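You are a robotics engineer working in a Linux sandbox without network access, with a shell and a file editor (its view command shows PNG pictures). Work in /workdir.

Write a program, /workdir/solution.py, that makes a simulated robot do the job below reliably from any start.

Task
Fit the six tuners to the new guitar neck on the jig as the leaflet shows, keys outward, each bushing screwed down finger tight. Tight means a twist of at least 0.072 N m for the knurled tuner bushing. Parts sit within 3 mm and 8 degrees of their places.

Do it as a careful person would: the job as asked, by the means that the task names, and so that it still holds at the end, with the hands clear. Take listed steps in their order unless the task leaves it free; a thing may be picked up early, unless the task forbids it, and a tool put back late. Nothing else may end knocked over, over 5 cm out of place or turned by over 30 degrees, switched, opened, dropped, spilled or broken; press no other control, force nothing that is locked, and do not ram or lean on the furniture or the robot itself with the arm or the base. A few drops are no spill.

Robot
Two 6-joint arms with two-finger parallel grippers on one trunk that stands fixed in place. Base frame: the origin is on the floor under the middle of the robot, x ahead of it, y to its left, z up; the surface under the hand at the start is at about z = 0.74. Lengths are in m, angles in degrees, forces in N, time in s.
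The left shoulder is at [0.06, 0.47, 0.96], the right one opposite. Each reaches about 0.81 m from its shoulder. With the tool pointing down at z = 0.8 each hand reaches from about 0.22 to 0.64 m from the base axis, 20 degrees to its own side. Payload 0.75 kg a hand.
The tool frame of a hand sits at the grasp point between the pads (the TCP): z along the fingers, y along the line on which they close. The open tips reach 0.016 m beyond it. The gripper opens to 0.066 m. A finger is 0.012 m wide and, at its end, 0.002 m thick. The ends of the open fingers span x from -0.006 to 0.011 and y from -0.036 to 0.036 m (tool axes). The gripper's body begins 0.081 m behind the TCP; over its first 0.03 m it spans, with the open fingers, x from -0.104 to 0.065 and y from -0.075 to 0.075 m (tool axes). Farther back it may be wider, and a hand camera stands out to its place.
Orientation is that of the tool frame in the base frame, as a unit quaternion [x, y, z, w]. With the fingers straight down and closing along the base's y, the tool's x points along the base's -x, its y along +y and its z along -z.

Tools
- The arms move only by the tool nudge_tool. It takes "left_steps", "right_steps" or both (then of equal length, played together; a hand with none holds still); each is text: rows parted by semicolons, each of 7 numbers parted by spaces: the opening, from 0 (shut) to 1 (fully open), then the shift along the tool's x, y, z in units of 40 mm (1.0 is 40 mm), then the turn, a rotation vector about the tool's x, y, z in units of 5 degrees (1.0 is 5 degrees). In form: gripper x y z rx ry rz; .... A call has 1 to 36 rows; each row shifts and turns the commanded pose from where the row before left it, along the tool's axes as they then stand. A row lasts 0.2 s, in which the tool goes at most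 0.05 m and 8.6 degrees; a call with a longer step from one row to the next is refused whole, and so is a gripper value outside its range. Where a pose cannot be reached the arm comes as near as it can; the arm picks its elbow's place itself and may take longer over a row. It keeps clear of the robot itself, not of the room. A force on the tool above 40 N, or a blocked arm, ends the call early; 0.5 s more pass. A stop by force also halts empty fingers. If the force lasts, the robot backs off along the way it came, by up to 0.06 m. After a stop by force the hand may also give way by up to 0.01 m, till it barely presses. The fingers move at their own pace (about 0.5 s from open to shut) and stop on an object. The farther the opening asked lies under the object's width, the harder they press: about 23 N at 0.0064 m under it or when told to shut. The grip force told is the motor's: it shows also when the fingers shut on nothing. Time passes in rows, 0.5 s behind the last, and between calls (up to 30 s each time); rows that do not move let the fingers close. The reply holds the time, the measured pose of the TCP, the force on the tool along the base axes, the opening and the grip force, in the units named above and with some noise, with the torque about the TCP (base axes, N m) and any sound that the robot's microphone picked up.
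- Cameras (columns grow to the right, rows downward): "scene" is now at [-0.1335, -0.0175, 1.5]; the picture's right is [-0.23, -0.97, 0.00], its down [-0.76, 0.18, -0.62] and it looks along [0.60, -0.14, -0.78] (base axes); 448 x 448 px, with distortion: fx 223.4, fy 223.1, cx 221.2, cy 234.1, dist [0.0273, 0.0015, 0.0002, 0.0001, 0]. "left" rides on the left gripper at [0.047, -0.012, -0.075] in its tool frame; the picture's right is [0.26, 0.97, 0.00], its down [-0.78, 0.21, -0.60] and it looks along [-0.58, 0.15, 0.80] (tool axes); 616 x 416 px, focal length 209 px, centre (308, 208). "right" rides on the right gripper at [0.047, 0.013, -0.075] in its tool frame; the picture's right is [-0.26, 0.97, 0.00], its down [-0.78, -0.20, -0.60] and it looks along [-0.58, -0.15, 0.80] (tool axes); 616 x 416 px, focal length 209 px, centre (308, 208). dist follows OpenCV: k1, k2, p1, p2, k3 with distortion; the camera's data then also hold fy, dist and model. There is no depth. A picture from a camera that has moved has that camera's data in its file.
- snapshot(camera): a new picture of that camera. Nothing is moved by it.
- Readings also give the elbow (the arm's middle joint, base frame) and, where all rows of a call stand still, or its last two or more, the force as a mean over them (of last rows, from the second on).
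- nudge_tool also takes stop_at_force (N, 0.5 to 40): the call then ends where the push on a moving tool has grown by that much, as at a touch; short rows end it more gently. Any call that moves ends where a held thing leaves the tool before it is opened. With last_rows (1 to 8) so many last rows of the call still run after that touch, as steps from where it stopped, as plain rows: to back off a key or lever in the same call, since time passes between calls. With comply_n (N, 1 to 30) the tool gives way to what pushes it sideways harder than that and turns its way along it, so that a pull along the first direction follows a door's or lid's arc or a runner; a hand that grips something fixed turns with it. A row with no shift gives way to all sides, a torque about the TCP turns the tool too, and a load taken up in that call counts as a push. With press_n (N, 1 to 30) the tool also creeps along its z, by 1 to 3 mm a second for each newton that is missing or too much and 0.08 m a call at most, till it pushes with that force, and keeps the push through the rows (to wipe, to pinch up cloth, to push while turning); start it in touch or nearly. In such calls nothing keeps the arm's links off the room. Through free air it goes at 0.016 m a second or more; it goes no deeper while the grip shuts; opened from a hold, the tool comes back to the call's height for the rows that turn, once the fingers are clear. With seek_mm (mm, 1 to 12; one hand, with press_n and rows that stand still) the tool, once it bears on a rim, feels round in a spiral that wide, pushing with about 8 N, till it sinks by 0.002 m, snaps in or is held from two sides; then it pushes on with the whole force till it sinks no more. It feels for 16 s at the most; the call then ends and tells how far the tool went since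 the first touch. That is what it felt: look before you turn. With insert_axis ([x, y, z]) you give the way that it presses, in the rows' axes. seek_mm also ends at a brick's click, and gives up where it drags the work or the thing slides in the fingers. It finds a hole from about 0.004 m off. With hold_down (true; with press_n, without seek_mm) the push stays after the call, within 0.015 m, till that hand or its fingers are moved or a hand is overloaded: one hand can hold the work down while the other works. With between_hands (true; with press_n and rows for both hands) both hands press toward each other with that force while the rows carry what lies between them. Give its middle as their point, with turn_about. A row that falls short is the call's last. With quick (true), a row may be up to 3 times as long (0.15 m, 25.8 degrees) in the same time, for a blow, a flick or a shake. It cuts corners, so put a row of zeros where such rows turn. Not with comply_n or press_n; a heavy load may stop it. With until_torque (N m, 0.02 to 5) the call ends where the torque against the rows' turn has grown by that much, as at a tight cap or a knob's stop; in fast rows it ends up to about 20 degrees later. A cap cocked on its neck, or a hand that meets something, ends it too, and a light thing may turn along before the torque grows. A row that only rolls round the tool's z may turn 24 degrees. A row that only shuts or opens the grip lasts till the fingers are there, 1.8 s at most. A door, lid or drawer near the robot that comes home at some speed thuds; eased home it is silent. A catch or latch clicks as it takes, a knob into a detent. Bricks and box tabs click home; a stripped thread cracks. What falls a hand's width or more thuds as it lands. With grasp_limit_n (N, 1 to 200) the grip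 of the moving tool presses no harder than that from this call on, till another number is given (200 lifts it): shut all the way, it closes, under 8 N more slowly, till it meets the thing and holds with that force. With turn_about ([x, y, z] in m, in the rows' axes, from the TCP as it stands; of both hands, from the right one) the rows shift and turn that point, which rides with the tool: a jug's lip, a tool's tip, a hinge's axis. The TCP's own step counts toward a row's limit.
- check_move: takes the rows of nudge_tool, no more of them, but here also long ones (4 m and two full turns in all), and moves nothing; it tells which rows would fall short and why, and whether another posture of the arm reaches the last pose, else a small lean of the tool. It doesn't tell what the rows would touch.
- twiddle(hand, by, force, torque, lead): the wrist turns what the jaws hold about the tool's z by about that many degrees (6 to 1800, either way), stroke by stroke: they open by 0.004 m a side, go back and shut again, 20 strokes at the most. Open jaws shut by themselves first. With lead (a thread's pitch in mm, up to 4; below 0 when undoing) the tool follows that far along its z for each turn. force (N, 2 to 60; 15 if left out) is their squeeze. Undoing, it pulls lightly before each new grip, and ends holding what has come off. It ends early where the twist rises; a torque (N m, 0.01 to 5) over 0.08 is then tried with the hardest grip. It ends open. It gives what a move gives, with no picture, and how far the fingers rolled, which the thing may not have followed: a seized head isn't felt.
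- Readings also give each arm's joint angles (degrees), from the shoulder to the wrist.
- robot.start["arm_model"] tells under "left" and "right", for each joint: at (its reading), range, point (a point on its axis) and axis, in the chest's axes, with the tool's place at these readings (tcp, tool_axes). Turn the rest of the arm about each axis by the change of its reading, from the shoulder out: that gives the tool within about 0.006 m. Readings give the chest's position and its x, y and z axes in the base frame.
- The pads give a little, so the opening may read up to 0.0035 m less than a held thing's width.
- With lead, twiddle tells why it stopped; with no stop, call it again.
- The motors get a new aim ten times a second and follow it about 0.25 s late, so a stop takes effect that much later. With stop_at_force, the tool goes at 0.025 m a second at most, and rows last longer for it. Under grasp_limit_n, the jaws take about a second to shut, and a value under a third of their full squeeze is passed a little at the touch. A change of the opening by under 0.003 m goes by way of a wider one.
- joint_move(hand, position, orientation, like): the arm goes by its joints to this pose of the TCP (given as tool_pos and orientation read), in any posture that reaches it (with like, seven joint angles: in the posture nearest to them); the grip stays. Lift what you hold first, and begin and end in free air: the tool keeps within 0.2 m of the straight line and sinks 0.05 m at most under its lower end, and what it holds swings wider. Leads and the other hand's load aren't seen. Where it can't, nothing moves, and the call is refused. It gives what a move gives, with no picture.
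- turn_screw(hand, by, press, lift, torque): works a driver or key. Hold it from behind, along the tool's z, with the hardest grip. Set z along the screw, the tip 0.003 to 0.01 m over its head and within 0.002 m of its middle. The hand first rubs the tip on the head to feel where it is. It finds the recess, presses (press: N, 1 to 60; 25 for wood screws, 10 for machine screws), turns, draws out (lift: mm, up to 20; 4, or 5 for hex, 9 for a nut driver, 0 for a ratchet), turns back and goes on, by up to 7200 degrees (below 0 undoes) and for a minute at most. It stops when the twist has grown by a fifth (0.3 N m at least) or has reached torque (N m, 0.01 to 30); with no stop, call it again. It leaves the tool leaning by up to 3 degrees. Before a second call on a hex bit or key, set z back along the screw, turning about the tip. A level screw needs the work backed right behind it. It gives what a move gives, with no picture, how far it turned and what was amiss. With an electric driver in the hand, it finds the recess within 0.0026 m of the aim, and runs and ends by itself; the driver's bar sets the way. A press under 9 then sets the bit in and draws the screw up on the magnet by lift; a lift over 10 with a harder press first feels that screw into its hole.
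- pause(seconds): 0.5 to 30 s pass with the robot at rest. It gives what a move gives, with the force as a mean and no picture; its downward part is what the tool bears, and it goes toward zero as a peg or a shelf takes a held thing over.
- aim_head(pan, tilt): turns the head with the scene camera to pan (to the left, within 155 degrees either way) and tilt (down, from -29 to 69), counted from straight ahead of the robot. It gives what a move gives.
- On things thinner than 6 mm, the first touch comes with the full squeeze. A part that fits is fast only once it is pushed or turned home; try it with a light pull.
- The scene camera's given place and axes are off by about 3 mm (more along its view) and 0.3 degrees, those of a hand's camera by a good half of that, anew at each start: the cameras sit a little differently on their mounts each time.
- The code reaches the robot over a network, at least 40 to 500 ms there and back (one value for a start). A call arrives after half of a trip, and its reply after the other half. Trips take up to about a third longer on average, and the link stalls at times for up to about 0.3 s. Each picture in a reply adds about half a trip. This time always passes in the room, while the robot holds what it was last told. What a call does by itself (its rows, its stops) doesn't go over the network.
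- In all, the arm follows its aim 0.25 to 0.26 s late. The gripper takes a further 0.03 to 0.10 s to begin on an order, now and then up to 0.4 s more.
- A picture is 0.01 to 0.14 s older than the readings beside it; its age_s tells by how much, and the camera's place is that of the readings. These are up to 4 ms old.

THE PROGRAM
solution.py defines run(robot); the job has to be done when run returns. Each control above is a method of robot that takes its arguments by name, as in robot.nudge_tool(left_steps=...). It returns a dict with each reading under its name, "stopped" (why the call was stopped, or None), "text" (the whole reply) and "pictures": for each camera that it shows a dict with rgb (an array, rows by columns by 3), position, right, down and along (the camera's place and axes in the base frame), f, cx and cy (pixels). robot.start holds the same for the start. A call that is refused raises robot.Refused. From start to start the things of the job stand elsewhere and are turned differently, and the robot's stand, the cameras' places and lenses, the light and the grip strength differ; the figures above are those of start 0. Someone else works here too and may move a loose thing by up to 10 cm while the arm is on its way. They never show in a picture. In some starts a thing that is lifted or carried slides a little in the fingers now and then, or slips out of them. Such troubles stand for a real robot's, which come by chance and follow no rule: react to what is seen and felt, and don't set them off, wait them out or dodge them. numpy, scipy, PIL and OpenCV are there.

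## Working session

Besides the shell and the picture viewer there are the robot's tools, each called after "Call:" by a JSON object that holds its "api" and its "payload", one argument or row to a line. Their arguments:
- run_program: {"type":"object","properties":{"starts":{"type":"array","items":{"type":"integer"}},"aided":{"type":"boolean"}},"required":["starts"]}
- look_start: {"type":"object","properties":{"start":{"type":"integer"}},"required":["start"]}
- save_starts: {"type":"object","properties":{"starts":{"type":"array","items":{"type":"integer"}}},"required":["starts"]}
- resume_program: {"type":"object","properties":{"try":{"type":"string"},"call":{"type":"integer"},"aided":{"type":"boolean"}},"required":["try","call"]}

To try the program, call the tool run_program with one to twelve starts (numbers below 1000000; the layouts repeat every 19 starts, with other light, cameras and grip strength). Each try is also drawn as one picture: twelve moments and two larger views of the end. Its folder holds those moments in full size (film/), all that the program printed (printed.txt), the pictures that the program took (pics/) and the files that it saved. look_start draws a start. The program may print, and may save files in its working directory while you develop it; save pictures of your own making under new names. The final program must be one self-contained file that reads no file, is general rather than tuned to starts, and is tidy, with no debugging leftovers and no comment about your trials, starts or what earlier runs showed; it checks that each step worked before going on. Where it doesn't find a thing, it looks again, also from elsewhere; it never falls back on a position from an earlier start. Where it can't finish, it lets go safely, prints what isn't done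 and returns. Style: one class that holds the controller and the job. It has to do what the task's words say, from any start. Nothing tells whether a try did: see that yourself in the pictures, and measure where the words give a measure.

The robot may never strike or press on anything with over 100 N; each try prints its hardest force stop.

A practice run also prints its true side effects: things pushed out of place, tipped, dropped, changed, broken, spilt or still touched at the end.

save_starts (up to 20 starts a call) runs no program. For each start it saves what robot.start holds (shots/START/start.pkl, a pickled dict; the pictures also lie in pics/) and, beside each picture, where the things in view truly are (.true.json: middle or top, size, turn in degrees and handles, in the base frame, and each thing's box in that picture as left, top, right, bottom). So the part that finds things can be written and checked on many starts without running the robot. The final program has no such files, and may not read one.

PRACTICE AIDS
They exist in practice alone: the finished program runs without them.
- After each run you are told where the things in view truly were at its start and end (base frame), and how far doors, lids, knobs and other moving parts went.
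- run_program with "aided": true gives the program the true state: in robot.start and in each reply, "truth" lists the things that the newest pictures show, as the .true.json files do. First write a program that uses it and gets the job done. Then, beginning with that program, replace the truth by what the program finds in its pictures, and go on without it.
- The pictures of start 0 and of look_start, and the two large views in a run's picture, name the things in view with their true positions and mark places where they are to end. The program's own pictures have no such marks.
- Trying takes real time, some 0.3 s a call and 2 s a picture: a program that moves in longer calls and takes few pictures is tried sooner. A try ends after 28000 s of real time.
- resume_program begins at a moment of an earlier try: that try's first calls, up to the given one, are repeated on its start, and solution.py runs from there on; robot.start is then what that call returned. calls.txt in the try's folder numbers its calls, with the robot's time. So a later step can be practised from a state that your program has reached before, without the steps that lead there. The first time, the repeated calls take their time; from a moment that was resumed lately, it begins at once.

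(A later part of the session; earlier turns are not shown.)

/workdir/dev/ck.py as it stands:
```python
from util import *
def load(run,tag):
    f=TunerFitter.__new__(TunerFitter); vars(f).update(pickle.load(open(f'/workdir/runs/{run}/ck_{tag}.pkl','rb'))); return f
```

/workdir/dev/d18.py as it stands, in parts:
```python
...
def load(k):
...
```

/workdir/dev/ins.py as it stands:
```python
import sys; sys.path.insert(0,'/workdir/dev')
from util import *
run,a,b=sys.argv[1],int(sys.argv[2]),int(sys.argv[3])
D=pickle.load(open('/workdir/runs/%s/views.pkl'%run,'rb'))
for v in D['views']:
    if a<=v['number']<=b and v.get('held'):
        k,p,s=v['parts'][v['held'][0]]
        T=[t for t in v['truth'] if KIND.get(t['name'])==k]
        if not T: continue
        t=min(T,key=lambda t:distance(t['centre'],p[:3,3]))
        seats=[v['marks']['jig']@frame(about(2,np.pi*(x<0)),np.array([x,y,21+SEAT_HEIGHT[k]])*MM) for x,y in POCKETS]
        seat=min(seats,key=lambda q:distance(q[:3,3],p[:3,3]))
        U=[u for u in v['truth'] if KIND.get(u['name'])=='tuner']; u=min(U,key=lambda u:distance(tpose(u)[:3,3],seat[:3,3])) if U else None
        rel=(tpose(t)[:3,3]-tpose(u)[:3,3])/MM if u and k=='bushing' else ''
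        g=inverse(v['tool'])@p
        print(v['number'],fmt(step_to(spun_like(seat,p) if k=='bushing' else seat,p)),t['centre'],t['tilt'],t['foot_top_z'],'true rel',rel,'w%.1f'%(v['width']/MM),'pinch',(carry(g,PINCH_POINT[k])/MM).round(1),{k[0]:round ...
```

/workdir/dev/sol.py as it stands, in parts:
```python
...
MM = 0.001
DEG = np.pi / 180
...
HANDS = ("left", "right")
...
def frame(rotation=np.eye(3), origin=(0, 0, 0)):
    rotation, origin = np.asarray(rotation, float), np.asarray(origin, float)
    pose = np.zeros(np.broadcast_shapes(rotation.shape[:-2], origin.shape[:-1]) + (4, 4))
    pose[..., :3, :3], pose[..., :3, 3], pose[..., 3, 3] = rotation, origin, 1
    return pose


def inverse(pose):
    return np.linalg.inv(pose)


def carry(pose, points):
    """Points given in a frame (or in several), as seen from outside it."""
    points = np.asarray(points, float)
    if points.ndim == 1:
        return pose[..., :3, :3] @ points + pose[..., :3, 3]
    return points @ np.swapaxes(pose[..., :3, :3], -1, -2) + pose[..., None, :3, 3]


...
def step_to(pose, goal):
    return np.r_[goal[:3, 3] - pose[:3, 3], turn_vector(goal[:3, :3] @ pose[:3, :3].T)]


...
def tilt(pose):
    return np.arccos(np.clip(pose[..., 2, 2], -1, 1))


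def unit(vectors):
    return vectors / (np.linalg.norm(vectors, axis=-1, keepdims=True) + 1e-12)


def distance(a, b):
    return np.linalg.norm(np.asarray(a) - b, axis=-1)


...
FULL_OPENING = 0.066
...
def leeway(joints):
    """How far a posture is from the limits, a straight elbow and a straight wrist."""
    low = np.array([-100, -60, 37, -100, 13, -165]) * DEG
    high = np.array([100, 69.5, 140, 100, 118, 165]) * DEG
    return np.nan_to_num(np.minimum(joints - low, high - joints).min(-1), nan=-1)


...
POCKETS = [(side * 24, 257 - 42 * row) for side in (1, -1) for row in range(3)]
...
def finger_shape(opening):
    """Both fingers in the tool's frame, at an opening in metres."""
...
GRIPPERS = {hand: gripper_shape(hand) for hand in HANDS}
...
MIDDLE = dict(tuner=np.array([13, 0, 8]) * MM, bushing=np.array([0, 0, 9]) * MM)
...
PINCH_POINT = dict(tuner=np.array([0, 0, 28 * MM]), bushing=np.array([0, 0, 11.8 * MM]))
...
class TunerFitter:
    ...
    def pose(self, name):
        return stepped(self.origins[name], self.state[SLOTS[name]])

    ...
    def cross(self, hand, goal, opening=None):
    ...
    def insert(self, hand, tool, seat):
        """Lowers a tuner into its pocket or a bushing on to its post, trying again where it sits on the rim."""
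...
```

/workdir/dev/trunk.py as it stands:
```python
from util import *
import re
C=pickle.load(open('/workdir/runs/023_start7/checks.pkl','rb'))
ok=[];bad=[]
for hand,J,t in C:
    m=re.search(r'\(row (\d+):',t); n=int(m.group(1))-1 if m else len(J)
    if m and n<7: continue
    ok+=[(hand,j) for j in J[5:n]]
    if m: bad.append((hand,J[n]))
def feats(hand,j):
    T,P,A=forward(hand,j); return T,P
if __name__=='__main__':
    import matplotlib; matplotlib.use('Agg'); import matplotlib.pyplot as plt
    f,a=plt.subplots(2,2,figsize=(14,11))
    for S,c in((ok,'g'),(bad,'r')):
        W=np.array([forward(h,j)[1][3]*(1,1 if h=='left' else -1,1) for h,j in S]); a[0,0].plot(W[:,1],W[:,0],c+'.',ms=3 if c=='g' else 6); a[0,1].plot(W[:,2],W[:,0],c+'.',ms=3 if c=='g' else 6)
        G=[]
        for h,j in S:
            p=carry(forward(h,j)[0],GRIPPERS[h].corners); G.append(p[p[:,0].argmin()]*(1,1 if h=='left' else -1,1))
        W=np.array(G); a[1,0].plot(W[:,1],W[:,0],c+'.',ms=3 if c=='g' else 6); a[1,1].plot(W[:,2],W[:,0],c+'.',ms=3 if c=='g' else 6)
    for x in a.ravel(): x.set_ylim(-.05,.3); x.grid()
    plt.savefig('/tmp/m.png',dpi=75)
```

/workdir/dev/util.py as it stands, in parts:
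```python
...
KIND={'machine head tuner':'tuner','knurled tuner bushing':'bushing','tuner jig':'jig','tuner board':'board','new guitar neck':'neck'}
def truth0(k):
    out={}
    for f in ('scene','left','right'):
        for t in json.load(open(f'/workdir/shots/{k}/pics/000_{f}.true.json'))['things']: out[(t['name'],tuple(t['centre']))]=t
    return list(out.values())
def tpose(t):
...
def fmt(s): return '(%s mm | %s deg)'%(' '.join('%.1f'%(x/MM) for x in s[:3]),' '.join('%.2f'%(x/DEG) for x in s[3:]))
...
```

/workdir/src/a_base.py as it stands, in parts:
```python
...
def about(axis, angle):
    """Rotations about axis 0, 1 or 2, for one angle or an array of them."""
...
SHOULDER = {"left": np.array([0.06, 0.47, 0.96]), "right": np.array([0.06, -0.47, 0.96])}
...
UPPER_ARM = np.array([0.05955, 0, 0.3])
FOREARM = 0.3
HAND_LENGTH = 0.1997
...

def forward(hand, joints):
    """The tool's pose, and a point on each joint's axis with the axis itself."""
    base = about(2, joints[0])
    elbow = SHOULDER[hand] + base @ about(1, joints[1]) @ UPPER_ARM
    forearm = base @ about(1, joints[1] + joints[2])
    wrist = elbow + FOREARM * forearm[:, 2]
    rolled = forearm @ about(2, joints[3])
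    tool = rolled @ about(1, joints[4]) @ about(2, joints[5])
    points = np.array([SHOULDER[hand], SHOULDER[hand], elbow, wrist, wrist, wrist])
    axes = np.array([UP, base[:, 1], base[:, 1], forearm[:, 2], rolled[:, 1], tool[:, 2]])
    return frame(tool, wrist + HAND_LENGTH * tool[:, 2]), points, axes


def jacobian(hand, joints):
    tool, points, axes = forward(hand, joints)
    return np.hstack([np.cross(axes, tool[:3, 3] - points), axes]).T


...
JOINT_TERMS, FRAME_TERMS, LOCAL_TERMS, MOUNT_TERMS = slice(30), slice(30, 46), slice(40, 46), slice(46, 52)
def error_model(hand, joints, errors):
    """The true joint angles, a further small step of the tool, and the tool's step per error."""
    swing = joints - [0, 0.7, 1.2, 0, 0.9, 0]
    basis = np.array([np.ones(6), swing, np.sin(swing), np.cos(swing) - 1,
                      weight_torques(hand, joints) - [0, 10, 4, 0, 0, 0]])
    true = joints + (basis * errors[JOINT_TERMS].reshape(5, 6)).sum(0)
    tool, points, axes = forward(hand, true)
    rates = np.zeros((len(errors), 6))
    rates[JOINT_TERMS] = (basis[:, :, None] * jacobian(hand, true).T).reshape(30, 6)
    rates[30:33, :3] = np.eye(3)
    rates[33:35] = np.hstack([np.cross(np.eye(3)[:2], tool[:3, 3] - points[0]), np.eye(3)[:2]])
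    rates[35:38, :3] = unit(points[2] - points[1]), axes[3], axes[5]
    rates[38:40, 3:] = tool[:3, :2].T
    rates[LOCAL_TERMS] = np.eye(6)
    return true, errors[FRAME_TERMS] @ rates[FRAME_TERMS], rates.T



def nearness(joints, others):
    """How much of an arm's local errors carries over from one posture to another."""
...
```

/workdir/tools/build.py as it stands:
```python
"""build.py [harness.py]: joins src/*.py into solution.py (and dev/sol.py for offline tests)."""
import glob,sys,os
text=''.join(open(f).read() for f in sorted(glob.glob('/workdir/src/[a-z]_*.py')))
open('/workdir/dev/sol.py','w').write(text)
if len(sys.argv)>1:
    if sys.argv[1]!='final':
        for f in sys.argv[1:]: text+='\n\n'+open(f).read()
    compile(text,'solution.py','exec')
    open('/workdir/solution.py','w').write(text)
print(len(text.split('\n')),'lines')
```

```bash
cd /workdir/dev; for k in 57 63 64 65 69 70 72 73 74; do echo "== $k"; python ins.py 022_start$k 0 400 | grep "true rel \[" | awk '{z=$4+0; if (z>10 && z<24 && ($2*1>-6 && $3*1<6 && $3*1>-6)) print}' | sed 's/  */ /g' | cut -c1-170; done 2>&1 | head -70
```

```text
== 57
74 (1.7 -0.8 22.4 mm | -0.37 -0.56 -0.00 deg) [0.57, -0.017, 0.809] 0 [0.801, 0.816] true rel [ 1.5 1. 40. ] w14.2 pinch [ 3.7 -0.1 12.9] {'j': 0.92, 'n': 0.7}
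77 (3.1 -1.2 22.6 mm | -0.44 -0.83 -0.00 deg) [0.571, -0.017, 0.809] 0 [0.801, 0.816] true rel [ 2.5 1. 40. ] w14.2 pinch [ 3.6 -0.2 13.4] {'j': 0.91, 'n': 0.68}
80 (1.0 -0.8 22.0 mm | -0.44 -0.43 -0.00 deg) [0.569, -0.017, 0.807] 0 [0.8, 0.815] true rel [ 0.5 1. 39. ] w14.2 pinch [ 3.2 0.2 12.5] {'j': 0.93, 'n': 0.69}
83 (0.7 -1.6 20.5 mm | -0.48 -0.66 -0.00 deg) [0.569, -0.017, 0.806] 0 [0.798, 0.813] true rel [ 0.5 1. 37. ] w65.8 pinch [ 3. -0. 12.8] {'j': 0.9, 'n': 0.68}
89 (0.1 1.8 23.0 mm | -1.27 -0.05 -0.00 deg) [0.522, -0.099, 0.809] 2 [0.801, 0.817] true rel [ 0.5 3. 40. ] w13.8 pinch [ 3.1 0.8 10. ] {'j': 0.67, 'b': 0.99, 'n': 0.82}
92 (-0.2 -0.2 18.0 mm | 0.22 0.31 0.00 deg) [0.521, -0.102, 0.804] 1 [0.796, 0.811] true rel [-0.5 0. 35. ] w66.2 pinch [ 2.8 0.7 10.1] {'j': 0.7, 'b': 0.99, 'n': 0.81}
== 63
83 (0.3 0.1 17.7 mm | -0.16 -0.53 0.00 deg) [0.619, 0.033, 0.803] 1 [0.795, 0.811] true rel [ 0.5 1. 34. ] w65.8 pinch [ 2.1 -0.4 11.2] {'n': 0.67}
89 (0.0 -0.3 20.1 mm | 0.13 0.15 -0.00 deg) [0.571, -0.052, 0.806] 1 [0.798, 0.813] true rel [ 0.502 0.236 37. ] w66.2 pinch [ 3. -0.6 13. ] {'j': 0.66, 'n': 0.66}
== 64
126 (0.4 -0.0 16.8 mm | 0.13 0.05 -0.00 deg) [0.518, -0.068, 0.803] 0 [0.795, 0.81] true rel [ 0.5 0. 34. ] w65.8 pinch [ 3. -0. 13.4] {'n': 0.7}
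132 (1.2 1.6 17.6 mm | 0.82 -0.21 -0.00 deg) [0.47, -0.152, 0.807] 3 [0.799, 0.815] true rel [-0.5 0. 38. ] w66.1 pinch [ 3.5 0.5 16.9] {'j': 0.69, 'n': 0.76}
== 65
79 (0.5 0.7 20.2 mm | 0.49 0.52 0.00 deg) [0.563, -0.018, 0.808] 6 [0.8, 0.817] true rel [-6.502 0.236 39. ] w65.7 pinch [ 1.5 -0.6 16.2] {'n': 0.81, 'b': 0.98}
92 (0.3 -0.3 17.7 mm | 0.70 0.51 0.00 deg) [0.568, -0.018, 0.803] 0 [0.796, 0.811] true rel [-0.5 0. 35. ] w66.0 pinch [ 4.5 -0.3 12.6] {'b': 0.99, 'n': 0.66}
98 (-0.7 -0.5 17.6 mm | 0.19 -0.25 0.00 deg) [0.52, -0.102, 0.804] 0 [0.796, 0.812] true rel [-0.5 0. 35. ] w65.9 pinch [ 6.2 -0.3 15.2] {'j': 0.63, 'n': 0.73, 'b': 0.97}
== 69
83 (-0.5 1.2 14.8 mm | 0.03 0.61 -0.00 deg) [0.569, 0.083, 0.801] 1 [0.794, 0.809] true rel [ 0.5 1. 33. ] w66.0 pinch [ 5.2 0.2 12.1] {'b': 0.99, 'n': 0.75}
89 (0.8 0.2 20.9 mm | -1.35 -0.31 -0.00 deg) [0.521, -0.003, 0.807] 2 [0.799, 0.815] true rel [ 0.5 -1. 38. ] w66.0 pinch [ 6. -0. 11.6] {'j': 0.79, 'n': 0.61}
== 70
95 (-0.3 -0.1 17.2 mm | 0.17 0.10 -0.00 deg) [0.569, -0.018, 0.803] 0 [0.796, 0.811] true rel [-0.502 -0.236 35. ] w66.2 pinch [ 5.4 -0.3 11.4] {'b': 0.98, 'n': 0.73}
101 (-0.3 -0.9 16.3 mm | -0.00 -0.14 0.00 deg) [0.521, -0.102, 0.802] 1 [0.794, 0.809] true rel [ 0.5 0. 33. ] w66.0 pinch [ 3.7 -0.2 10.6] {'j': 0.59, 'n': 0.69, 'b': 0.
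== 72
74 (-0.1 -0.2 17.9 mm | -0.08 -0.16 -0.00 deg) [0.569, -0.017, 0.804] 0 [0.797, 0.812] true rel [ 0.5 1. 36. ] w65.9 pinch [ 1.7 -0. 13.3] {'j': 0.92, 'n': 0.77}
80 (0.7 -0.2 21.3 mm | 0.32 -0.48 0.00 deg) [0.522, -0.101, 0.807] 1 [0.8, 0.815] true rel [ 0.5 0. 39. ] w14.1 pinch [ 3.2 -0.2 11. ] {'j': 0.61, 'n': 0.81, 'b': 0.99}
83 (0.8 -0.2 21.4 mm | 0.08 -0.47 0.00 deg) [0.523, -0.101, 0.807] 1 [0.8, 0.815] true rel [ 1.5 0. 39. ] w14.1 pinch [ 3.1 -0.2 11.1] {'j': 0.45, 'n': 0.81, 'b': 1.0}
86 (0.5 -1.7 16.4 mm | -0.48 -0.82 -0.00 deg) [0.521, -0.102, 0.802] 1 [0.794, 0.81] true rel [-0.5 0. 33. ] w65.7 pinch [ 3.4 -0.4 10.6] {'j': 0.56, 'n': 0.66, 'b': 1.0}
== 73
107 (-0.2 -1.2 16.7 mm | 0.27 -0.35 0.00 deg) [0.618, 0.032, 0.803] 1 [0.796, 0.811] true rel [-0.5 0. 35. ] w66.1 pinch [ 3.8 -0. 13. ] {'j': 0.92, 'n': 0.64}
113 (0.6 -0.3 21.5 mm | 0.00 -0.90 -0.00 deg) [0.572, -0.052, 0.805] 1 [0.797, 0.812] true rel [ 0.5 0. 36. ] w14.2 pinch [4.3 0.8 8.9] {'j': 0.52, 'b': 0.97, 'n': 0.76}
116 (0.6 0.2 22.0 mm | 0.11 -0.73 -0.00 deg) [0.573, -0.051, 0.807] 1 [0.8, 0.815] true rel [ 1.5 1. 39. ] w14.2 pinch [ 5.6 0.8 10.5] {'j': 0.6, 'n': 0.83, 'b': 0.98}
119 (1.4 0.7 21.8 mm | -0.52 -0.51 -0.00 deg) [0.573, -0.051, 0.807] 1 [0.8, 0.815] true rel [ 1.5 1. 39. ] w14.2 pinch [ 5.2 0.5 11. ] {'j': 0.43, 'n': 0.79, 'b': 0.99}
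122 (1.4 0.3 21.9 mm | 0.09 -0.72 -0.00 deg) [0.574, -0.051, 0.808] 1 [0.8, 0.815] true rel [ 1.5 0. 39. ] w14.2 pinch [ 5.6 0.6 10.8] {'j': 0.59, 'b': 0.99, 'n': 0.81}
125 (1.4 -0.1 21.9 mm | 0.34 -0.82 0.00 deg) [0.573, -0.051, 0.808] 1 [0.8, 0.815] true rel [ 1.5 1. 39. ] w14.2 pinch [ 5.6 0.2 10.5] {'j': 0.54, 'n': 0.78, 'b': 1.0}
128 (-0.4 -1.1 16.2 mm | -0.18 -0.27 -0.00 deg) [0.571, -0.052, 0.802] 0 [0.794, 0.809] true rel [-0.5 0. 33. ] w65.9 pinch [ 5.6 0.8 10.3] {'j': 0.58, 'b': 0.99, 'n': 0.
== 74
96 (0.2 -0.7 19.5 mm | -0.22 -0.13 -0.00 deg) [0.568, 0.032, 0.806] 1 [0.798, 0.814] true rel [-0.5 0. 37. ] w66.0 pinch [ 3.7 0.2 14.4] {'j': 0.92, 'n': 0.63}
102 (-0.4 -1.4 16.1 mm | 0.47 0.29 0.00 deg) [0.521, -0.052, 0.802] 0 [0.795, 0.81] true rel [ 0.5 0. 34. ] w65.9 pinch [ 3.8 0.3 11. ] {'j': 0.65, 'n': 0.76, 'b': 0.99}
```

```bash
cd /workdir/dev; cat > t22.py <<'E'
from util import *
import sys,re
for k in (57,61,63,64,65,69,70,72,73,74):
    run='022_start%d'%k
    D=pickle.load(open('/workdir/runs/%s/views.pkl'%run,'rb')); last=None; print(run)
    for v in D['views']:
        if not v.get('held') or 'marks' not in v: continue
        kind,p,s=v['parts'][v['held'][0]]
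        if kind!='bushing': continue
        J=v['marks']['jig']; N=v['marks']['neck']; rel=step_to(J@frame(origin=np.array([0,257,27])*MM),N)
        seats=[J@frame(origin=np.array([x,y,21+18])*MM) for x,y in POCKETS]; seat=min(seats,key=lambda q:distance(q[:3,3],p[:3,3]))
        d=(p-seat)[:3,3]/MM
        if np.hypot(*d[:2])>6 or d[2]>24: continue
        T={t['name']:t for t in v['truth']}
        tb=min([t for t in v['truth'] if KIND.get(t['name'])=='bushing'],key=lambda t:distance(t['centre'],p[:3,3]))
        U=[u for u in v['truth'] if KIND.get(u['name'])=='tuner']; u=min(U,key=lambda u:distance(tpose(u)[:3,3],seat[:3,3]))
        true=(tpose(tb)[:3,3]-tpose(u)[:3,3])/MM-(0,0,18)
        sight=unit((p[:3,3]-v['pose'][:3,3])*(1,1,0)); e=d-true
        tn=T.get('new guitar neck'); tj=T.get('tuner jig')
        print(' v%d lean %2.0f err along %4.1f across %4.1f z %4.1f'%(v['number'],180-tilt(v['tool'])/DEG,e@sight,np.cross(sight,e)[2],e[2]),'sight',sight[:2].round(1),'neck-jig',fmt(rel),'true',tn and tj and ((np.array(tn['centre'])-tj['centre'])/MM).round(0),{k[0]:round(a,2) for k,a in v['agreement'].items() if k!='board'})
E
python t22.py | awk 'NR<200' | cut -c1-190 | grep -v " v9[369] \| v8[47] \| v11[69] \| v12[25] "
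```

```text
022_start57
 v74 lean 51 err along  1.6 across -0.9 z  0.4 sight [ 0.6 -0.8] neck-jig (0.2 -0.7 1.4 mm | 0.13 -0.15 0.00 deg) true [  0. -13.  22.] {'j': 0.92, 'n': 0.7}
 v77 lean 51 err along  2.1 across -0.9 z  0.6 sight [ 0.6 -0.8] neck-jig (0.1 -0.6 1.4 mm | 0.14 -0.13 0.02 deg) true [  0. -12.  22.] {'j': 0.91, 'n': 0.68}
 v80 lean 50 err along  1.8 across -0.7 z  1.0 sight [ 0.6 -0.8] neck-jig (0.1 -0.6 1.4 mm | 0.13 -0.17 0.02 deg) true [  0. -12.  22.] {'j': 0.93, 'n': 0.69}
 v83 lean 50 err along  2.1 across -1.4 z  1.5 sight [ 0.6 -0.8] neck-jig (0.1 -0.6 1.4 mm | 0.13 -0.17 0.03 deg) true [  0. -12.  22.] {'j': 0.9, 'n': 0.68}
 v89 lean 41 err along -1.3 across -0.1 z  1.0 sight [0.4 0.9] neck-jig (0.1 -0.6 1.4 mm | 0.14 -0.12 0.02 deg) true [  0. -12.  22.] {'j': 0.67, 'n': 0.82}
 v92 lean 43 err along -0.1 across -0.4 z  1.0 sight [0.4 0.9] neck-jig (0.2 -0.5 1.5 mm | 0.14 0.02 0.02 deg) true [  0. -12.  22.] {'j': 0.7, 'n': 0.81}
022_start61
 v81 lean 53 err along  4.3 across  0.4 z -0.4 sight [ 1.  -0.2] neck-jig (1.0 0.5 1.1 mm | 0.10 0.15 0.10 deg) true [  1. -12.  22.] {'n': 0.71}
 v90 lean 53 err along  2.6 across  0.5 z -0.5 sight [ 1.  -0.2] neck-jig (1.0 0.5 1.1 mm | 0.10 0.13 0.10 deg) true [  1. -12.  22.] {'n': 0.71}
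 v102 lean 52 err along  2.0 across  0.2 z -0.1 sight [ 1.  -0.2] neck-jig (1.0 0.5 1.2 mm | 0.10 0.11 0.10 deg) true [  1. -12.  22.] {'n': 0.71}
 v110 lean 41 err along  2.1 across  0.5 z -0.6 sight [ 0.9 -0.4] neck-jig (1.0 0.6 1.3 mm | 0.08 0.06 0.11 deg) true [  1. -12.  22.] {'j': 0.63, 'n': 0.68}
 v113 lean 41 err along  2.4 across  0.5 z -0.5 sight [ 0.9 -0.4] neck-jig (1.0 0.6 1.3 mm | 0.08 0.05 0.11 deg) true [  1. -12.  22.] {'j': 0.6, 'n': 0.68}
 v128 lean 41 err along  2.3 across  1.0 z -0.4 sight [ 0.9 -0.4] neck-jig (1.0 0.6 1.3 mm | 0.08 0.02 0.11 deg) true [  1. -12.  22.] {'j': 0.65, 'n': 0.67}
 v131 lean 41 err along  1.9 across  1.4 z -0.1 sight [ 0.9 -0.4] neck-jig (1.0 0.6 1.3 mm | 0.08 0.02 0.11 deg) true [  1. -12.  22.] {'j': 0.55, 'n': 0.67}
 v137 lean 28 err along  0.0 across -1.0 z  1.0 sight [0.8 0.6] neck-jig (1.1 0.5 1.3 mm | 0.12 0.02 0.10 deg) true [  1. -12.  22.] {'j': 0.53, 'n': 0.72}
022_start63
 v83 lean 54 err along -0.0 across -1.0 z  1.7 sight [ 1.  -0.2] neck-jig (0.4 0.3 1.2 mm | 0.12 -0.13 0.10 deg) true [  0. -12.  22.] {'n': 0.67}
 v89 lean 50 err along -0.0 across -0.7 z  1.1 sight [ 0.8 -0.7] neck-jig (0.5 0.1 0.8 mm | -0.00 -0.14 0.12 deg) true [  0. -12.  22.] {'j': 0.66, 'n': 0.66}
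022_start64
 v126 lean 50 err along -0.1 across -0.0 z  0.8 sight [ 0.9 -0.4] neck-jig (-0.1 0.2 1.3 mm | 0.16 -0.30 0.10 deg) true [  0. -13.  22.] {'n': 0.7}
 v132 lean  8 err along  2.4 across  0.3 z -2.4 sight [0.8 0.6] neck-jig (0.3 -0.6 0.6 mm | 0.09 -0.35 0.04 deg) true [  0. -13.  22.] {'j': 0.69, 'n': 0.76}
022_start65
 v79 lean 60 err along  6.9 across  1.2 z -0.8 sight [ 1.  -0.1] neck-jig (2.6 0.8 1.1 mm | 0.19 0.05 -0.39 deg) true [  0. -13.  22.] {'n': 0.81}
 v92 lean 35 err along  0.5 across -0.7 z  0.7 sight [0.8 0.6] neck-jig (0.8 0.6 1.4 mm | 0.10 0.10 -0.20 deg) true [ -1. -12.  22.] {'n': 0.66}
 v98 lean 36 err along -0.3 across -0.5 z  0.6 sight [1.  0.1] neck-jig (0.8 0.5 1.3 mm | 0.11 0.06 -0.22 deg) true [ -1. -12.  22.] {'j': 0.63, 'n': 0.73}
022_start69
 v83 lean 48 err along -1.0 across  0.3 z -0.2 sight [1.  0.1] neck-jig (-0.5 1.1 1.2 mm | 0.14 0.21 0.18 deg) true [  0. -12.  22.] {'n': 0.75}
 v89 lean 29 err along -0.5 across  1.2 z  0.9 sight [ 0.8 -0.6] neck-jig (0.1 0.8 1.4 mm | 0.12 0.28 0.12 deg) true [  0. -12.  22.] {'j': 0.79, 'n': 0.61}
022_start70
 v95 lean 44 err along  0.2 across  0.0 z  0.2 sight [0.9 0.4] neck-jig (0.5 0.6 1.6 mm | 0.13 -0.29 -0.06 deg) true [  0. -13.  22.] {'n': 0.73}
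 v101 lean 20 err along -1.2 across -0.3 z  1.3 sight [0.8 0.6] neck-jig (1.1 -0.1 1.1 mm | 0.11 -0.24 -0.12 deg) true [  0. -13.  22.] {'j': 0.59, 'n': 0.69}
022_start72
 v74 lean 47 err along  0.6 across -1.2 z -0.1 sight [ 0.6 -0.8] neck-jig (0.5 -0.4 1.5 mm | 0.15 -0.07 -0.06 deg) true [  0. -12.  22.] {'j': 0.92, 'n': 0.77}
 v80 lean 21 err along  0.1 across -0.3 z  0.3 sight [0.8 0.5] neck-jig (0.6 -0.5 1.3 mm | 0.13 -0.11 -0.07 deg) true [  0. -12.  22.] {'j': 0.61, 'n': 0.81}
 v83 lean 21 err along -0.8 across  0.2 z  0.4 sight [0.8 0.5] neck-jig (0.6 -0.4 1.3 mm | 0.14 -0.10 -0.07 deg) true [  0. -12.  22.] {'j': 0.45, 'n': 0.81}
 v86 lean 21 err along -0.1 across -1.9 z  1.4 sight [0.8 0.5] neck-jig (0.6 -0.4 1.4 mm | 0.14 -0.05 -0.08 deg) true [  0. -12.  22.] {'j': 0.56, 'n': 0.66}
022_start73
 v107 lean 54 err along  1.1 across -0.5 z -0.3 sight [ 0.6 -0.8] neck-jig (0.2 0.3 1.7 mm | 0.14 -0.05 0.09 deg) true [  0. -12.  22.] {'j': 0.92, 'n': 0.64}
 v113 lean 28 err along -0.1 across -0.3 z  3.5 sight [0.8 0.6] neck-jig (0.4 0.2 1.7 mm | 0.14 0.09 0.07 deg) true [  1. -12.  22.] {'j': 0.52, 'n': 0.76}
 v128 lean 29 err along -0.5 across -1.0 z  1.2 sight [0.8 0.6] neck-jig (0.5 0.1 1.7 mm | 0.17 0.09 0.06 deg) true [  0. -12.  22.] {'j': 0.58, 'n': 0.79}
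022_start74
 v102 lean 20 err along -1.5 across -0.6 z  0.1 sight [0.8 0.6] neck-jig (0.4 -0.6 0.8 mm | 0.13 -0.15 0.14 deg) true [  0. -13.  22.] {'j': 0.65, 'n': 0.76}
```

```bash
cd /workdir/dev; cat > t23.py <<'E'
from util import *
import sys,re,glob
rows=[]
for run in sorted(glob.glob('/workdir/runs/022*')+glob.glob('/workdir/runs/019*')):
    D=pickle.load(open(run+'/views.pkl','rb')); seen=set()
    J0=[t for v in D['views'] for t in v.get('truth') or [] if t['name']=='tuner jig'][0]
    for v in D['views']:
        if not v.get('held') or 'marks' not in v: continue
        kind,p,s=v['parts'][v['held'][0]]
        if kind!='tuner': continue
        J=v['marks']['jig']
        seats=[np.array([x,y,21])*MM for x,y in POCKETS]; i=min(range(6),key=lambda i:distance(carry(J,seats[i]),p[:3,3]))
        d=(p[:3,3]-carry(J,seats[i]))/MM
        if np.hypot(*d[:2])>6 or d[2]<8 or i in seen: continue
        tj=[t for t in v['truth'] if t['name']=='tuner jig']
        if not tj or tj[0]['centre']!=J0['centre']: continue
        seen.add(i)
        tb=min([t for t in v['truth'] if KIND.get(t['name'])=='tuner'],key=lambda t:distance(t['centre'],p[:3,3]))
        true=(tpose(tb)[:3,3]-carry(tpose(J0),seats[i]))/MM
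        sight=unit(carry(p,MIDDLE['tuner'])-v['pose'][:3,3]); e=d-true; pin=carry(inverse(v['tool'])@p,PINCH_POINT['tuner'])/MM
        rows.append((e@sight,pin[0],pin[2],*e,180-tilt(v['tool'])/DEG,tb['tilt']))
R=np.array(rows); print(len(R),'mean',R.mean(0),'std',R.std(0))
m=R[:,2]<11; print(m.sum(),np.corrcoef(R[m,0],R[m,2])[0,1],np.polyfit(R[m,2],R[m,0],1),R[m].mean(0),R[m].std(0))
print(R[np.argsort(-abs(R[:,0]))[:12]].round(1))
E
python t23.py
```

```text
88 mean [ 0.197  4.041  9.338  0.332 -0.407  0.219 37.845  1.364] std [ 1.063  1.479  1.938  0.688  0.615  1.34  10.171  1.494]
79 0.5058974569606366 [ 0.453 -3.785] [ 0.205  3.834  8.812  0.366 -0.351  0.18  37.049  1.127] [ 0.891  1.209  0.995  0.665  0.52   0.862 10.074  0.644]
[[ 4.   4.5 16.7 -1.  -2.7 -3.  54.7  1. ]
 [-3.7  5.3 11.6  1.6 -2.3  7.7 32.9  8. ]
 [ 2.5  3.9  9.8  1.3 -0.9 -2.  27.3  1. ]
 [-2.2  0.8  6.5 -0.3 -0.1  3.2 27.1  2. ]
 [-1.8  2.7  8.5 -1.1 -0.2  1.5 17.6  2. ]
 [ 1.7  3.4  9.   1.9 -0.7 -0.1 41.5  2. ]
 [ 1.7  4.7  9.5  0.5 -1.9 -0.9 40.7  1. ]
 [-1.7  4.5  9.4  0.3 -0.3  2.1 20.6  3. ]
 [-1.7  1.1  4.8 -0.9 -0.6  1.5 19.9  1. ]
 [ 1.6  2.9  9.2  1.5 -0.8 -0.5 40.3  2. ]
 [-1.6  5.6 12.1  0.2 -1.5  5.1 40.5 12. ]
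 [ 1.6  5.2  9.2  0.8 -0.5 -1.6 46.9  1. ]]
```

```bash
cd /workdir
python - <<'E'
import sys; sys.path.insert(0,'/workdir/tools'); from sub import sub
sub('a_base.py',(('def forward(hand, joints):','def jacobian'),'''def forward(hand, joints):
    """The tool's pose, and a point on each joint's axis with the axis itself, for one posture or many."""
    angles = np.moveaxis(joints, -1, 0)
    base = about(2, angles[0])
    elbow = SHOULDER[hand] + base @ about(1, angles[1]) @ UPPER_ARM
    forearm = base @ about(1, angles[1] + angles[2])
    wrist = elbow + FOREARM * forearm[..., 2]
    rolled = forearm @ about(2, angles[3])
    tool = rolled @ about(1, angles[4]) @ about(2, angles[5])
    shoulder = SHOULDER[hand] + np.zeros_like(elbow)
    points = np.stack([shoulder, shoulder, elbow, wrist, wrist, wrist], -2)
    axes = np.stack([base[..., 2], base[..., 1], base[..., 1], forearm[..., 2], rolled[..., 1], tool[..., 2]], -2)
    return frame(tool, wrist + HAND_LENGTH * tool[..., 2]), points, axes


'''),('''    return true, errors[FRAME_TERMS] @ rates[FRAME_TERMS], rates.T



''','''    return true, errors[FRAME_TERMS] @ rates[FRAME_TERMS], rates.T


'''))
E
python tools/build.py; cd dev; cat > t24.py <<'E'
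from trunk import *
def gap(hand,j,pts):
    p=carry(forward(hand,j)[0],pts); return np.hypot(np.maximum(p[...,0]-.15,0),np.maximum(p[...,2]-.83,0)).min(-1)
for name,f in (('all',lambda h:GRIPPERS[h].points),('corners',lambda h:GRIPPERS[h].corners),('c+12',lambda h:np.vstack([GRIPPERS[h].corners,GRIPPERS[h].points[::12]])),('c+24',lambda h:np.vstack([GRIPPERS[h].corners,GRIPPERS[h].points[::24]]))):
    b=np.array([gap(h,j,f(h)) for h,j in bad]); o=np.array([gap(h,j,f(h)) for h,j in ok])
    print(name,len(f('left')),np.percentile(b,(50,90,97,100)).round(4),[(t,(b>t).sum(),(o<t).mean().round(3)) for t in (.03,.035,.04,.045)])
print('max tool x among bad',max(forward(h,j)[0][0,3] for h,j in bad))
E
python t24.py
```

```text
2106 lines
all 392 [0.022 0.071 0.086 0.109] [(0.03, np.int64(73), np.float64(0.028)), (0.035, np.int64(63), np.float64(0.038)), (0.04, np.int64(57), np.float64(0.05)), (0.045, np.int64(49), np.float64(0.063))]
corners 32 [0.023 0.071 0.086 0.108] [(0.03, np.int64(73), np.float64(0.027)), (0.035, np.int64(63), np.float64(0.038)), (0.04, np.int64(58), np.float64(0.05)), (0.045, np.int64(49), np.float64(0.064))]
c+12 65 [0.023 0.071 0.086 0.108] [(0.03, np.int64(73), np.float64(0.027)), (0.035, np.int64(63), np.float64(0.038)), (0.04, np.int64(57), np.float64(0.05)), (0.045, np.int64(49), np.float64(0.064))]
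c+24 49 [0.023 0.071 0.086 0.108] [(0.03, np.int64(73), np.float64(0.027)), (0.035, np.int64(63), np.float64(0.038)), (0.04, np.int64(58), np.float64(0.05)), (0.045, np.int64(49), np.float64(0.064))]
max tool x among bad 0.3383676449142398
```

```bash
cd /workdir/dev; cat > t25.py <<'E'
from ck import *
f=load('022_start64','388')
print([(p.kind,p.seat,(p.pose[:3,3]/MM).round(),round(tilt(p.pose)/DEG)) for p in f.parts], f.setbacks)
E
python t25.py; grep -n "^ 388" ../runs/022_start64/log.txt | cut -c1-160 | head -30; grep -n "bushing \[.*\] -> " ../runs/022_start64/log.txt | sed 's/  */ /g' | cut -c1-150 | head -20; python - <<'E'
import sys; sys.path.insert(0,'/workdir/dev')
from util import *
for t in truth0(64%19): print(t['name'],t['centre'],t['yaw'],t['tilt'])
E
```

```text
[('tuner', 5, array([ 471., -150.,  760.]), 0), ('bushing', None, array([538.,  73., 752.]), 0), ('bushing', None, array([416.,  48., 752.]), 0), ('tuner', None, array([515., 264., 741.]), 0), ('tuner', None, array([578., 239., 740.]), 0), ('bushing', None, array([280., 195., 740.]), 0), ('bushing', 0, array([519., -65., 786.]), 0), ('bushing', None, array([319.,  30., 752.]), 0), ('tuner', None, array([280., 245., 739.]), 0), ('bushing', None, array([580., 253., 746.]), 97), ('tuner', None, array([579., -58., 739.]), 0), ('tuner', 0, array([518., -66., 762.]), 0)] 4
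430: 388  726 1324    look 127 left f0.96 n0.73 0.2s
431: 388  726 1324    seated bushing@[519 -65 786]/0 view127 -> [518 -65 782]/180 fit 0.84 (-0.1 -0.1 2.8 | -0.0 0.1 -0.0) truth [0.518, -0.068, 0.789] yaw 143.
432: 388  726 1324  CHECKPOINT 388 call 388
433: 388  726 1324  fit_one bushing 5
434: 388  726 1330    MISHAP route there is no way to take a bushing to its place
435: 388  726 1330  COMPLAIN there is no way to take a bushing to its place
436: 388  726 1330  CHECKPOINT 388 call 388
437: 388  726 1330  fit_one bushing 5
438: 388  726 1340    MISHAP route there is no way to take a bushing to its place
439: 388  726 1340  COMPLAIN there is no way to take a bushing to its place
440: 388  726 1340  CHECKPOINT 388 call 388
441: 388  726 1340  fit_one bushing 5
442: 388  726 1347    MISHAP route there is no way to take a bushing to its place
443: 388  726 1347  COMPLAIN there is no way to take a bushing to its place
444: 388  726 1347  CHECKPOINT 388 call 388
445: 388  726 1347  fit_one bushing 5
446: 388  726 1354    MISHAP route there is no way to take a bushing to its place
447: 388  726 1354  COMPLAIN there is no way to take a bushing to its place
448: 388  726 1354  CHECKPOINT 388 call 388
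449: 388  726 1354  fit_one bushing 5
450: 388  726 1355   route bushing@[538  73 752]/0 [ 471 -149  786]/180 -> leg(right n1 c3.0 [ 471 -156  809]/46) 0.3s
451: 388  726 1355   route bushing@[416  48 752]/0 [ 471 -149  786]/180 -> leg(right n1 c1.1 [ 470 -152  811]/28) 0.3s
452: 388  726 1356   route bushing@[280 195 740]/0 [ 471 -149  786]/180 -> leg(left n1 c4.5 [ 466 -141  807]/51) 0.4s
453: 388  726 1356   route bushing@[319  30 752]/0 [ 471 -149  786]/180 -> leg(right n1 c0.7 [ 473 -147  812]/10) 0.4s
454: 388  726 1356    MISHAP route there is no way to take a bushing to its place
455: 388  726 1356   pick bushing@[319  30 752]/0 leg(right n1 c0.7 [ 473 -147  812]/10) [ 471 -149  786]/180
456: 388  726 1356    park left
20: 32 71 113 recognise [view12 view13] bushing [474.4 74.1 759. ] -> [[471 70 762]/91 0.5598] 
25: 36 91 160 recognise [view14 view15] bushing [538.7 74.1 759. ] -> [[538 73 752]/180 0.9206] 
30: 40 109 202 recognise [view16 view17] bushing [414.3 48.8 759. ] -> [[416 48 752]/180 0.8551] 
35: 44 121 236 recognise [view18 view19] bushing [488. 270.6 747. ] -> [[482 267 755]/42 0.4162] 
40: 48 136 278 recognise [view20 view21] bushing [547.8 237.6 747. ] -> [[547 245 746]/107 0.4344] 
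45: 52 147 303 recognise [view22 view23] bushing [316.8 239.2 747. ] -> [[316 240 756]/0 0.8191] 
50: 56 156 332 recognise [view24 view25] bushing [280.8 197.1 747. ] -> [[280 195 740]/180 0.9028] 
55: 60 165 362 recognise [view26 view27] bushing [405.3 236.3 747. ] -> [[407 237 755]/1 0.7944] 
60: 64 176 397 recognise [view28 view29] bushing [319.8 32.3 759. ] -> [[319 30 752]/180 0.9619] 
65: 68 187 430 recognise [view30 view31] bushing [259.9 101.4 747. ] -> [[257 97 741]/145 0.4397] 
70: 72 196 462 recognise [view32 view33] bushing [281. 244.2 747. ] -> [[284 244 751]/82 0.6321] 
75: 76 216 504 recognise [view34 view35] bushing [601.8 37.1 747. ] -> [[593 32 743]/141 0.05306] 
80: 80 232 527 recognise [view36 view37] bushing [474.4 89.4 759. ] -> [[476 81 747]/171 0.4277] 
85: 84 243 553 recognise [view38 view39] bushing [322.9 15.8 747. ] -> [[327 34 746]/141 0.3279] 
90: 88 258 584 recognise [view40 view41] bushing [569.3 251.6 747. ] -> [[580 253 746]/83 0.7064] 
95: 92 274 612 recognise [view42 view43] bushing [488.1 80.8 759. ] -> [[471 72 760]/92 0.4625] 
101: 97 298 656 recognise [view44 view45] bushing [607.7 -55.8 747. ] -> [[606 -49 749]/61 0.3667] 
215: 201 413 856 recognise [view73 view74] bushing [ 499.3 -268.8 768. ] -> [[ 499 -274 766]/95 0.5263] 
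machine head tuner [0.267, 0.084, 0.76] 22.0 0
machine head tuner [0.589, 0.028, 0.76] -69.0 0
machine head tuner [0.485, 0.063, 0.772] -133.0 0
machine head tuner [0.504, 0.266, 0.76] 75.0 0
machine head tuner [0.565, 0.237, 0.76] 92.0 0
machine head tuner [0.278, 0.258, 0.76] 3.0 0
new guitar neck [0.34, -0.323, 0.781] -93.0 0
knurled tuner bushing [0.539, 0.072, 0.76] -8.0 0
knurled tuner bushing [0.319, 0.029, 0.76] -15.0 0
knurled tuner bushing [0.416, 0.047, 0.76] 56.0 0
knurled tuner bushing [0.317, 0.239, 0.747] -51.0 180
knurled tuner bushing [0.28, 0.194, 0.748] 53.0 0
knurled tuner bushing [0.407, 0.236, 0.747] 47.0 180
tuner board [0.425, 0.115, 0.749] -90.0 0
neck board [0.339, -0.346, 0.756] -93.0 0
tuner jig [0.495, -0.325, 0.759] -90.0 0
```

```bash
cd /workdir/dev; cat >> t24.py <<'E'
from collections import Counter
why=Counter()
for hand,J,t in C:
    m=re.search(r'\(row (\d+):([^)]*)',t)
    if not m or int(m.group(1))-1<7: continue
    j=J[int(m.group(1))-1]; g=gap(hand,j,GRIPPERS[hand].corners)
    why[(re.sub(r'[\d.]+','#',m.group(2))[:90],bool(g>.03),bool(leeway(j)>0))]+=1
for k,v in why.items(): print(v,k)
E
python t24.py | tail -n +6
```

```text
60 (" the arm would meet the robot's body; short by # m and # degrees; no clear posture reaches", True, True)
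91 (" the arm would meet the robot's body; short by # m and # degrees; no clear posture reaches", False, True)
14 (" the arm would meet the robot's body; short by # m and # degrees; no clear posture reaches", False, False)
13 (" the arm would meet the robot's body; short by # m and # degrees; no clear posture reaches", True, False)
```

```bash
cd /workdir/dev; ls -t *.py | head -12; cat plot.py | head -30; cat > t26.py <<'E'
from trunk import *
def gap(hand,j,pts,x=.15,z=.83):
    p=carry(forward(hand,j)[0],pts); g=np.hypot(np.maximum(p[...,0]-x,0),np.maximum(p[...,2]-z,0)); return g.min(),p[g.argmin()],pts[g.argmin()]
for h,j in bad[::3]:
    g,p,q=gap(h,j,GRIPPERS[h].points); T,P,_=forward(h,j)
    if g>.03: print(h,round(g,3),p,q,'tool',T[:3,3],'lean %.0f'%(180-tilt(T)/DEG),'wrist',P[3],(j/DEG).round())
E
python t26.py
```

```text
t24.py
t25.py
sol.py
t23.py
t22.py
t21.py
t20.py
strokes.py
plot.py
trunk.py
x13.py
ins.py
import numpy as np,cv2
def scatter(sets,xr,yr,size=(620,420),title=''):
    im=np.full((size[1],size[0],3),255,np.uint8)
    f=lambda x,y:(int((x-xr[0])/(xr[1]-xr[0])*size[0]),int((1-(y-yr[0])/(yr[1]-yr[0]))*size[1]))
    def ticks(r):
        s=10**np.floor(np.log10((r[1]-r[0])/2)); s*=.5 if (r[1]-r[0])/s<5 else 1 if (r[1]-r[0])/s<12 else 2
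        return np.arange(np.ceil(r[0]/s)*s,r[1],s)
    for x in ticks(xr): cv2.line(im,f(x,yr[0]),f(x,yr[1]),(220,)*3); cv2.putText(im,'%.3g'%x,(f(x,0)[0],size[1]-4),0,.4,(0,0,0))
    for y in ticks(yr): cv2.line(im,f(xr[0],y),f(xr[1],y),(220,)*3); cv2.putText(im,'%.3g'%y,(2,f(0,y)[1]),0,.4,(0,0,0))
    for X,Y,c,r in sets:
        for x,y in zip(X,Y): cv2.circle(im,f(x,y),r,c,-1)
    cv2.putText(im,title,(50,16),0,.5,(0,0,0)); return im
left 0.043 [0.181 0.111 0.86 ] [-0.021  0.075 -0.081] tool [0.219 0.021 0.805] lean 39 wrist [0.279 0.131 0.96 ] [-57.  31. 108. -62.  38. -74.]
right 0.051 [ 0.16  -0.186  0.88 ] [-0.021  0.075 -0.081] tool [ 0.205 -0.101  0.823] lean 16 wrist [ 0.178 -0.147  1.015] [ 70.  15. 121.  -6.  28. -94.]
right 0.064 [ 0.191 -0.405  0.879] [-0.021 -0.075 -0.081] tool [ 0.211 -0.33   0.798] lean 25 wrist [ 0.286 -0.37   0.979] [ 24.  10. 143.  27.  47.  59.]
right 0.03 [ 0.156 -0.147  0.86 ] [ 0.026 -0.071 -0.081] tool [ 0.241 -0.198  0.81 ] lean 39 wrist [ 0.215 -0.075  0.965] [ 69.  33. 102. -20.  80. 153.]
left 0.045 [0.16  0.068 0.874] [ 0.026  0.071 -0.081] tool [0.223 0.13  0.808] lean 35 wrist [0.249 0.017 0.971] [ -67.   42.   83.    6.   90. -152.]
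left 0.036 [0.18 0.14 0.85] [ 0.022  0.075 -0.081] tool [0.215 0.21  0.769] lean 27 wrist [0.283 0.15  0.947] [ -55.   31.  111.   -7.   64. -160.]
right 0.057 [ 0.201 -0.121  0.857] [ 0.063  0.029 -0.061] tool [ 0.219 -0.036  0.826] lean 22 wrist [ 0.224 -0.113  1.01 ] [ 65.  23. 109.  22.  29. -50.]
left 0.099 [0.207 0.407 0.912] [ 0.036 -0.029 -0.061] tool [0.195 0.445 0.846] lean 49 wrist [0.336 0.394 0.978] [-15.  15. 135.   3.  80.  -2.]
left 0.039 [ 0.156 -0.007  0.868] [-0.025 -0.071 -0.081] tool [0.232 0.02  0.792] lean 7 wrist [ 0.226 -0.005  0.99 ] [-71.  42.  79.   4.  65.  23.]
left 0.078 [0.175 0.203 0.904] [-0.025  0.055 -0.081] tool [0.217 0.194 0.813] lean 14 wrist [0.259 0.22  1.006] [ -52.   14.  127.  -21.   43. -152.]
right 0.032 [ 0.162 -0.288  0.859] [ 0.022  0.075 -0.081] tool [ 0.23  -0.298  0.77 ] lean 7 wrist [ 0.253 -0.294  0.969] [ 42.  14. 140.   7.  32. -31.]
left 0.037 [0.171 0.303 0.86 ] [ 0.013 -0.075 -0.081] tool [0.228 0.223 0.807] lean 26 wrist [0.232 0.31  0.987] [-43.   7. 145. -62.  22. 135.]
left 0.078 [0.177 0.061 0.903] [ 0.047  0.004 -0.061] tool [0.199 0.066 0.829] lean 20 wrist [0.265 0.087 1.016] [-62.  28.  99. -24.  59. -68.]
left 0.043 [0.158 0.331 0.873] [ 0.026  0.071 -0.081] tool [0.214 0.415 0.828] lean 54 wrist [0.255 0.259 0.946] [ -47.   21.  135.   23.   76. -151.]
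left 0.046 [0.165 0.297 0.873] [ 0.066 -0.013 -0.061] tool [0.208 0.224 0.842] lean 30 wrist [0.22  0.322 1.015] [-43.  -2. 148. -57.  28.  65.]
left 0.074 [0.206 0.365 0.879] [ 0.022 -0.075 -0.081] tool [0.205 0.257 0.848] lean 55 wrist [0.319 0.374 0.963] [-20.  16. 137. -53.  69. 153.]
left 0.046 [0.184 0.066 0.861] [ 0.063 -0.029 -0.061] tool [0.223 0.004 0.805] lean 16 wrist [0.256 0.047 0.997] [-65.  35.  90. -19.  49.  17.]
right 0.06 [0.197 0.015 0.868] [-0.1    0.036 -0.099] tool [ 0.2   -0.13   0.856] lean 39 wrist [ 0.205 -0.006  1.012] [73. 37. 83. -9. 97.  2.]
left 0.109 [0.192 0.39  0.931] [ 0.033 -0.025 -0.061] tool [0.18 0.43 0.87] lean 38 wrist [0.299 0.4   1.027] [-16.   0. 141.  -1.  77. -24.]
left 0.064 [0.182 0.361 0.886] [ 0.063 -0.029 -0.061] tool [0.198 0.414 0.812] lean 31 wrist [0.299 0.391 0.982] [-18.  10. 142.  -3.  60. -31.]
left 0.032 [0.167 0.21  0.857] [ 0.013 -0.075 -0.081] tool [0.238 0.245 0.779] lean 14 wrist [0.247 0.198 0.973] [-56.  20. 125.   8.  47.   6.]
left 0.037 [0.152 0.052 0.867] [-0.025 -0.071 -0.081] tool [0.232 0.11  0.819] lean 32 wrist [0.207 0.008 0.989] [-72.  39.  85.  16.  84.  14.]
right 0.054 [ 0.156 -0.21   0.884] [-0.104 -0.016 -0.099] tool [ 0.219 -0.326  0.823] lean 18 wrist [ 0.188 -0.271  1.012] [ 57.   1. 144. -23.  46. -52.]
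right 0.066 [0.17  0.028 0.893] [-0.104  0.032 -0.099] tool [ 0.211 -0.105  0.845] lean 27 wrist [ 0.224 -0.017  1.024] [ 70.  35.  84.  -5.  87. -26.]
left 0.042 [0.181 0.095 0.858] [ 0.063  0.004 -0.061] tool [0.191 0.076 0.772] lean 41 wrist [0.318 0.104 0.923] [-55.  42.  95. -41.  68. -27.]
left 0.093 [0.186 0.218 0.916] [ 0.013 -0.075 -0.081] tool [0.206 0.144 0.836] lean 18 wrist [0.262 0.171 1.026] [-56.  16. 117. -23.  52.  95.]
```

```bash
cd /workdir/dev; grep -n "opening\|steps" x13.py | head -5; cat > t26.py <<'E'
from trunk import *
def gap(hand,j,pts,x=.15,z=.83):
    p=carry(forward(hand,j)[0],pts); return np.hypot(np.maximum(p[...,0]-x,0),np.maximum(p[...,2]-z,0)).min(-1)
P={h:np.vstack([GRIPPERS[h].corners,finger_shape(FULL_OPENING).corners]) for h in HANDS}
B={h:np.array([j for k,j in bad if k==h]) for h in HANDS}; O={h:np.array([j for k,j in ok if k==h]) for h in HANDS}
for x,z in((.15,.83),(.16,.83),(.15,.84),(.17,.82)):
    b=np.concatenate([gap(h,B[h],P[h],x,z) for h in HANDS]); o=np.concatenate([gap(h,O[h],P[h],x,z) for h in HANDS])
    print(x,z,np.percentile(b,(50,90,97,100)).round(4),[(t,int((b>t).sum()),float((o<t).mean().round(3))) for t in (.02,.025,.03,.035,.04)])
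E
python t26.py
```

```text
15:        try: t=R.check_move(**{hand+'_steps':';'.join(rows)})['text']
0.15 0.83 [0.02  0.026 0.028 0.03 ] [(0.02, 90, 0.01), (0.025, 22, 0.021), (0.03, 1, 0.034), (0.035, 0, 0.053), (0.04, 0, 0.072)]
0.16 0.83 [0.012 0.017 0.023 0.024] [(0.02, 9, 0.024), (0.025, 0, 0.043), (0.03, 0, 0.061), (0.035, 0, 0.082), (0.04, 0, 0.104)]
0.15 0.84 [0.016 0.024 0.026 0.029] [(0.02, 56, 0.022), (0.025, 10, 0.034), (0.03, 0, 0.05), (0.035, 0, 0.07), (0.04, 0, 0.09)]
0.17 0.82 [0.008 0.017 0.023 0.03 ] [(0.02, 12, 0.032), (0.025, 3, 0.048), (0.03, 0, 0.069), (0.035, 0, 0.092), (0.04, 0, 0.114)]
```

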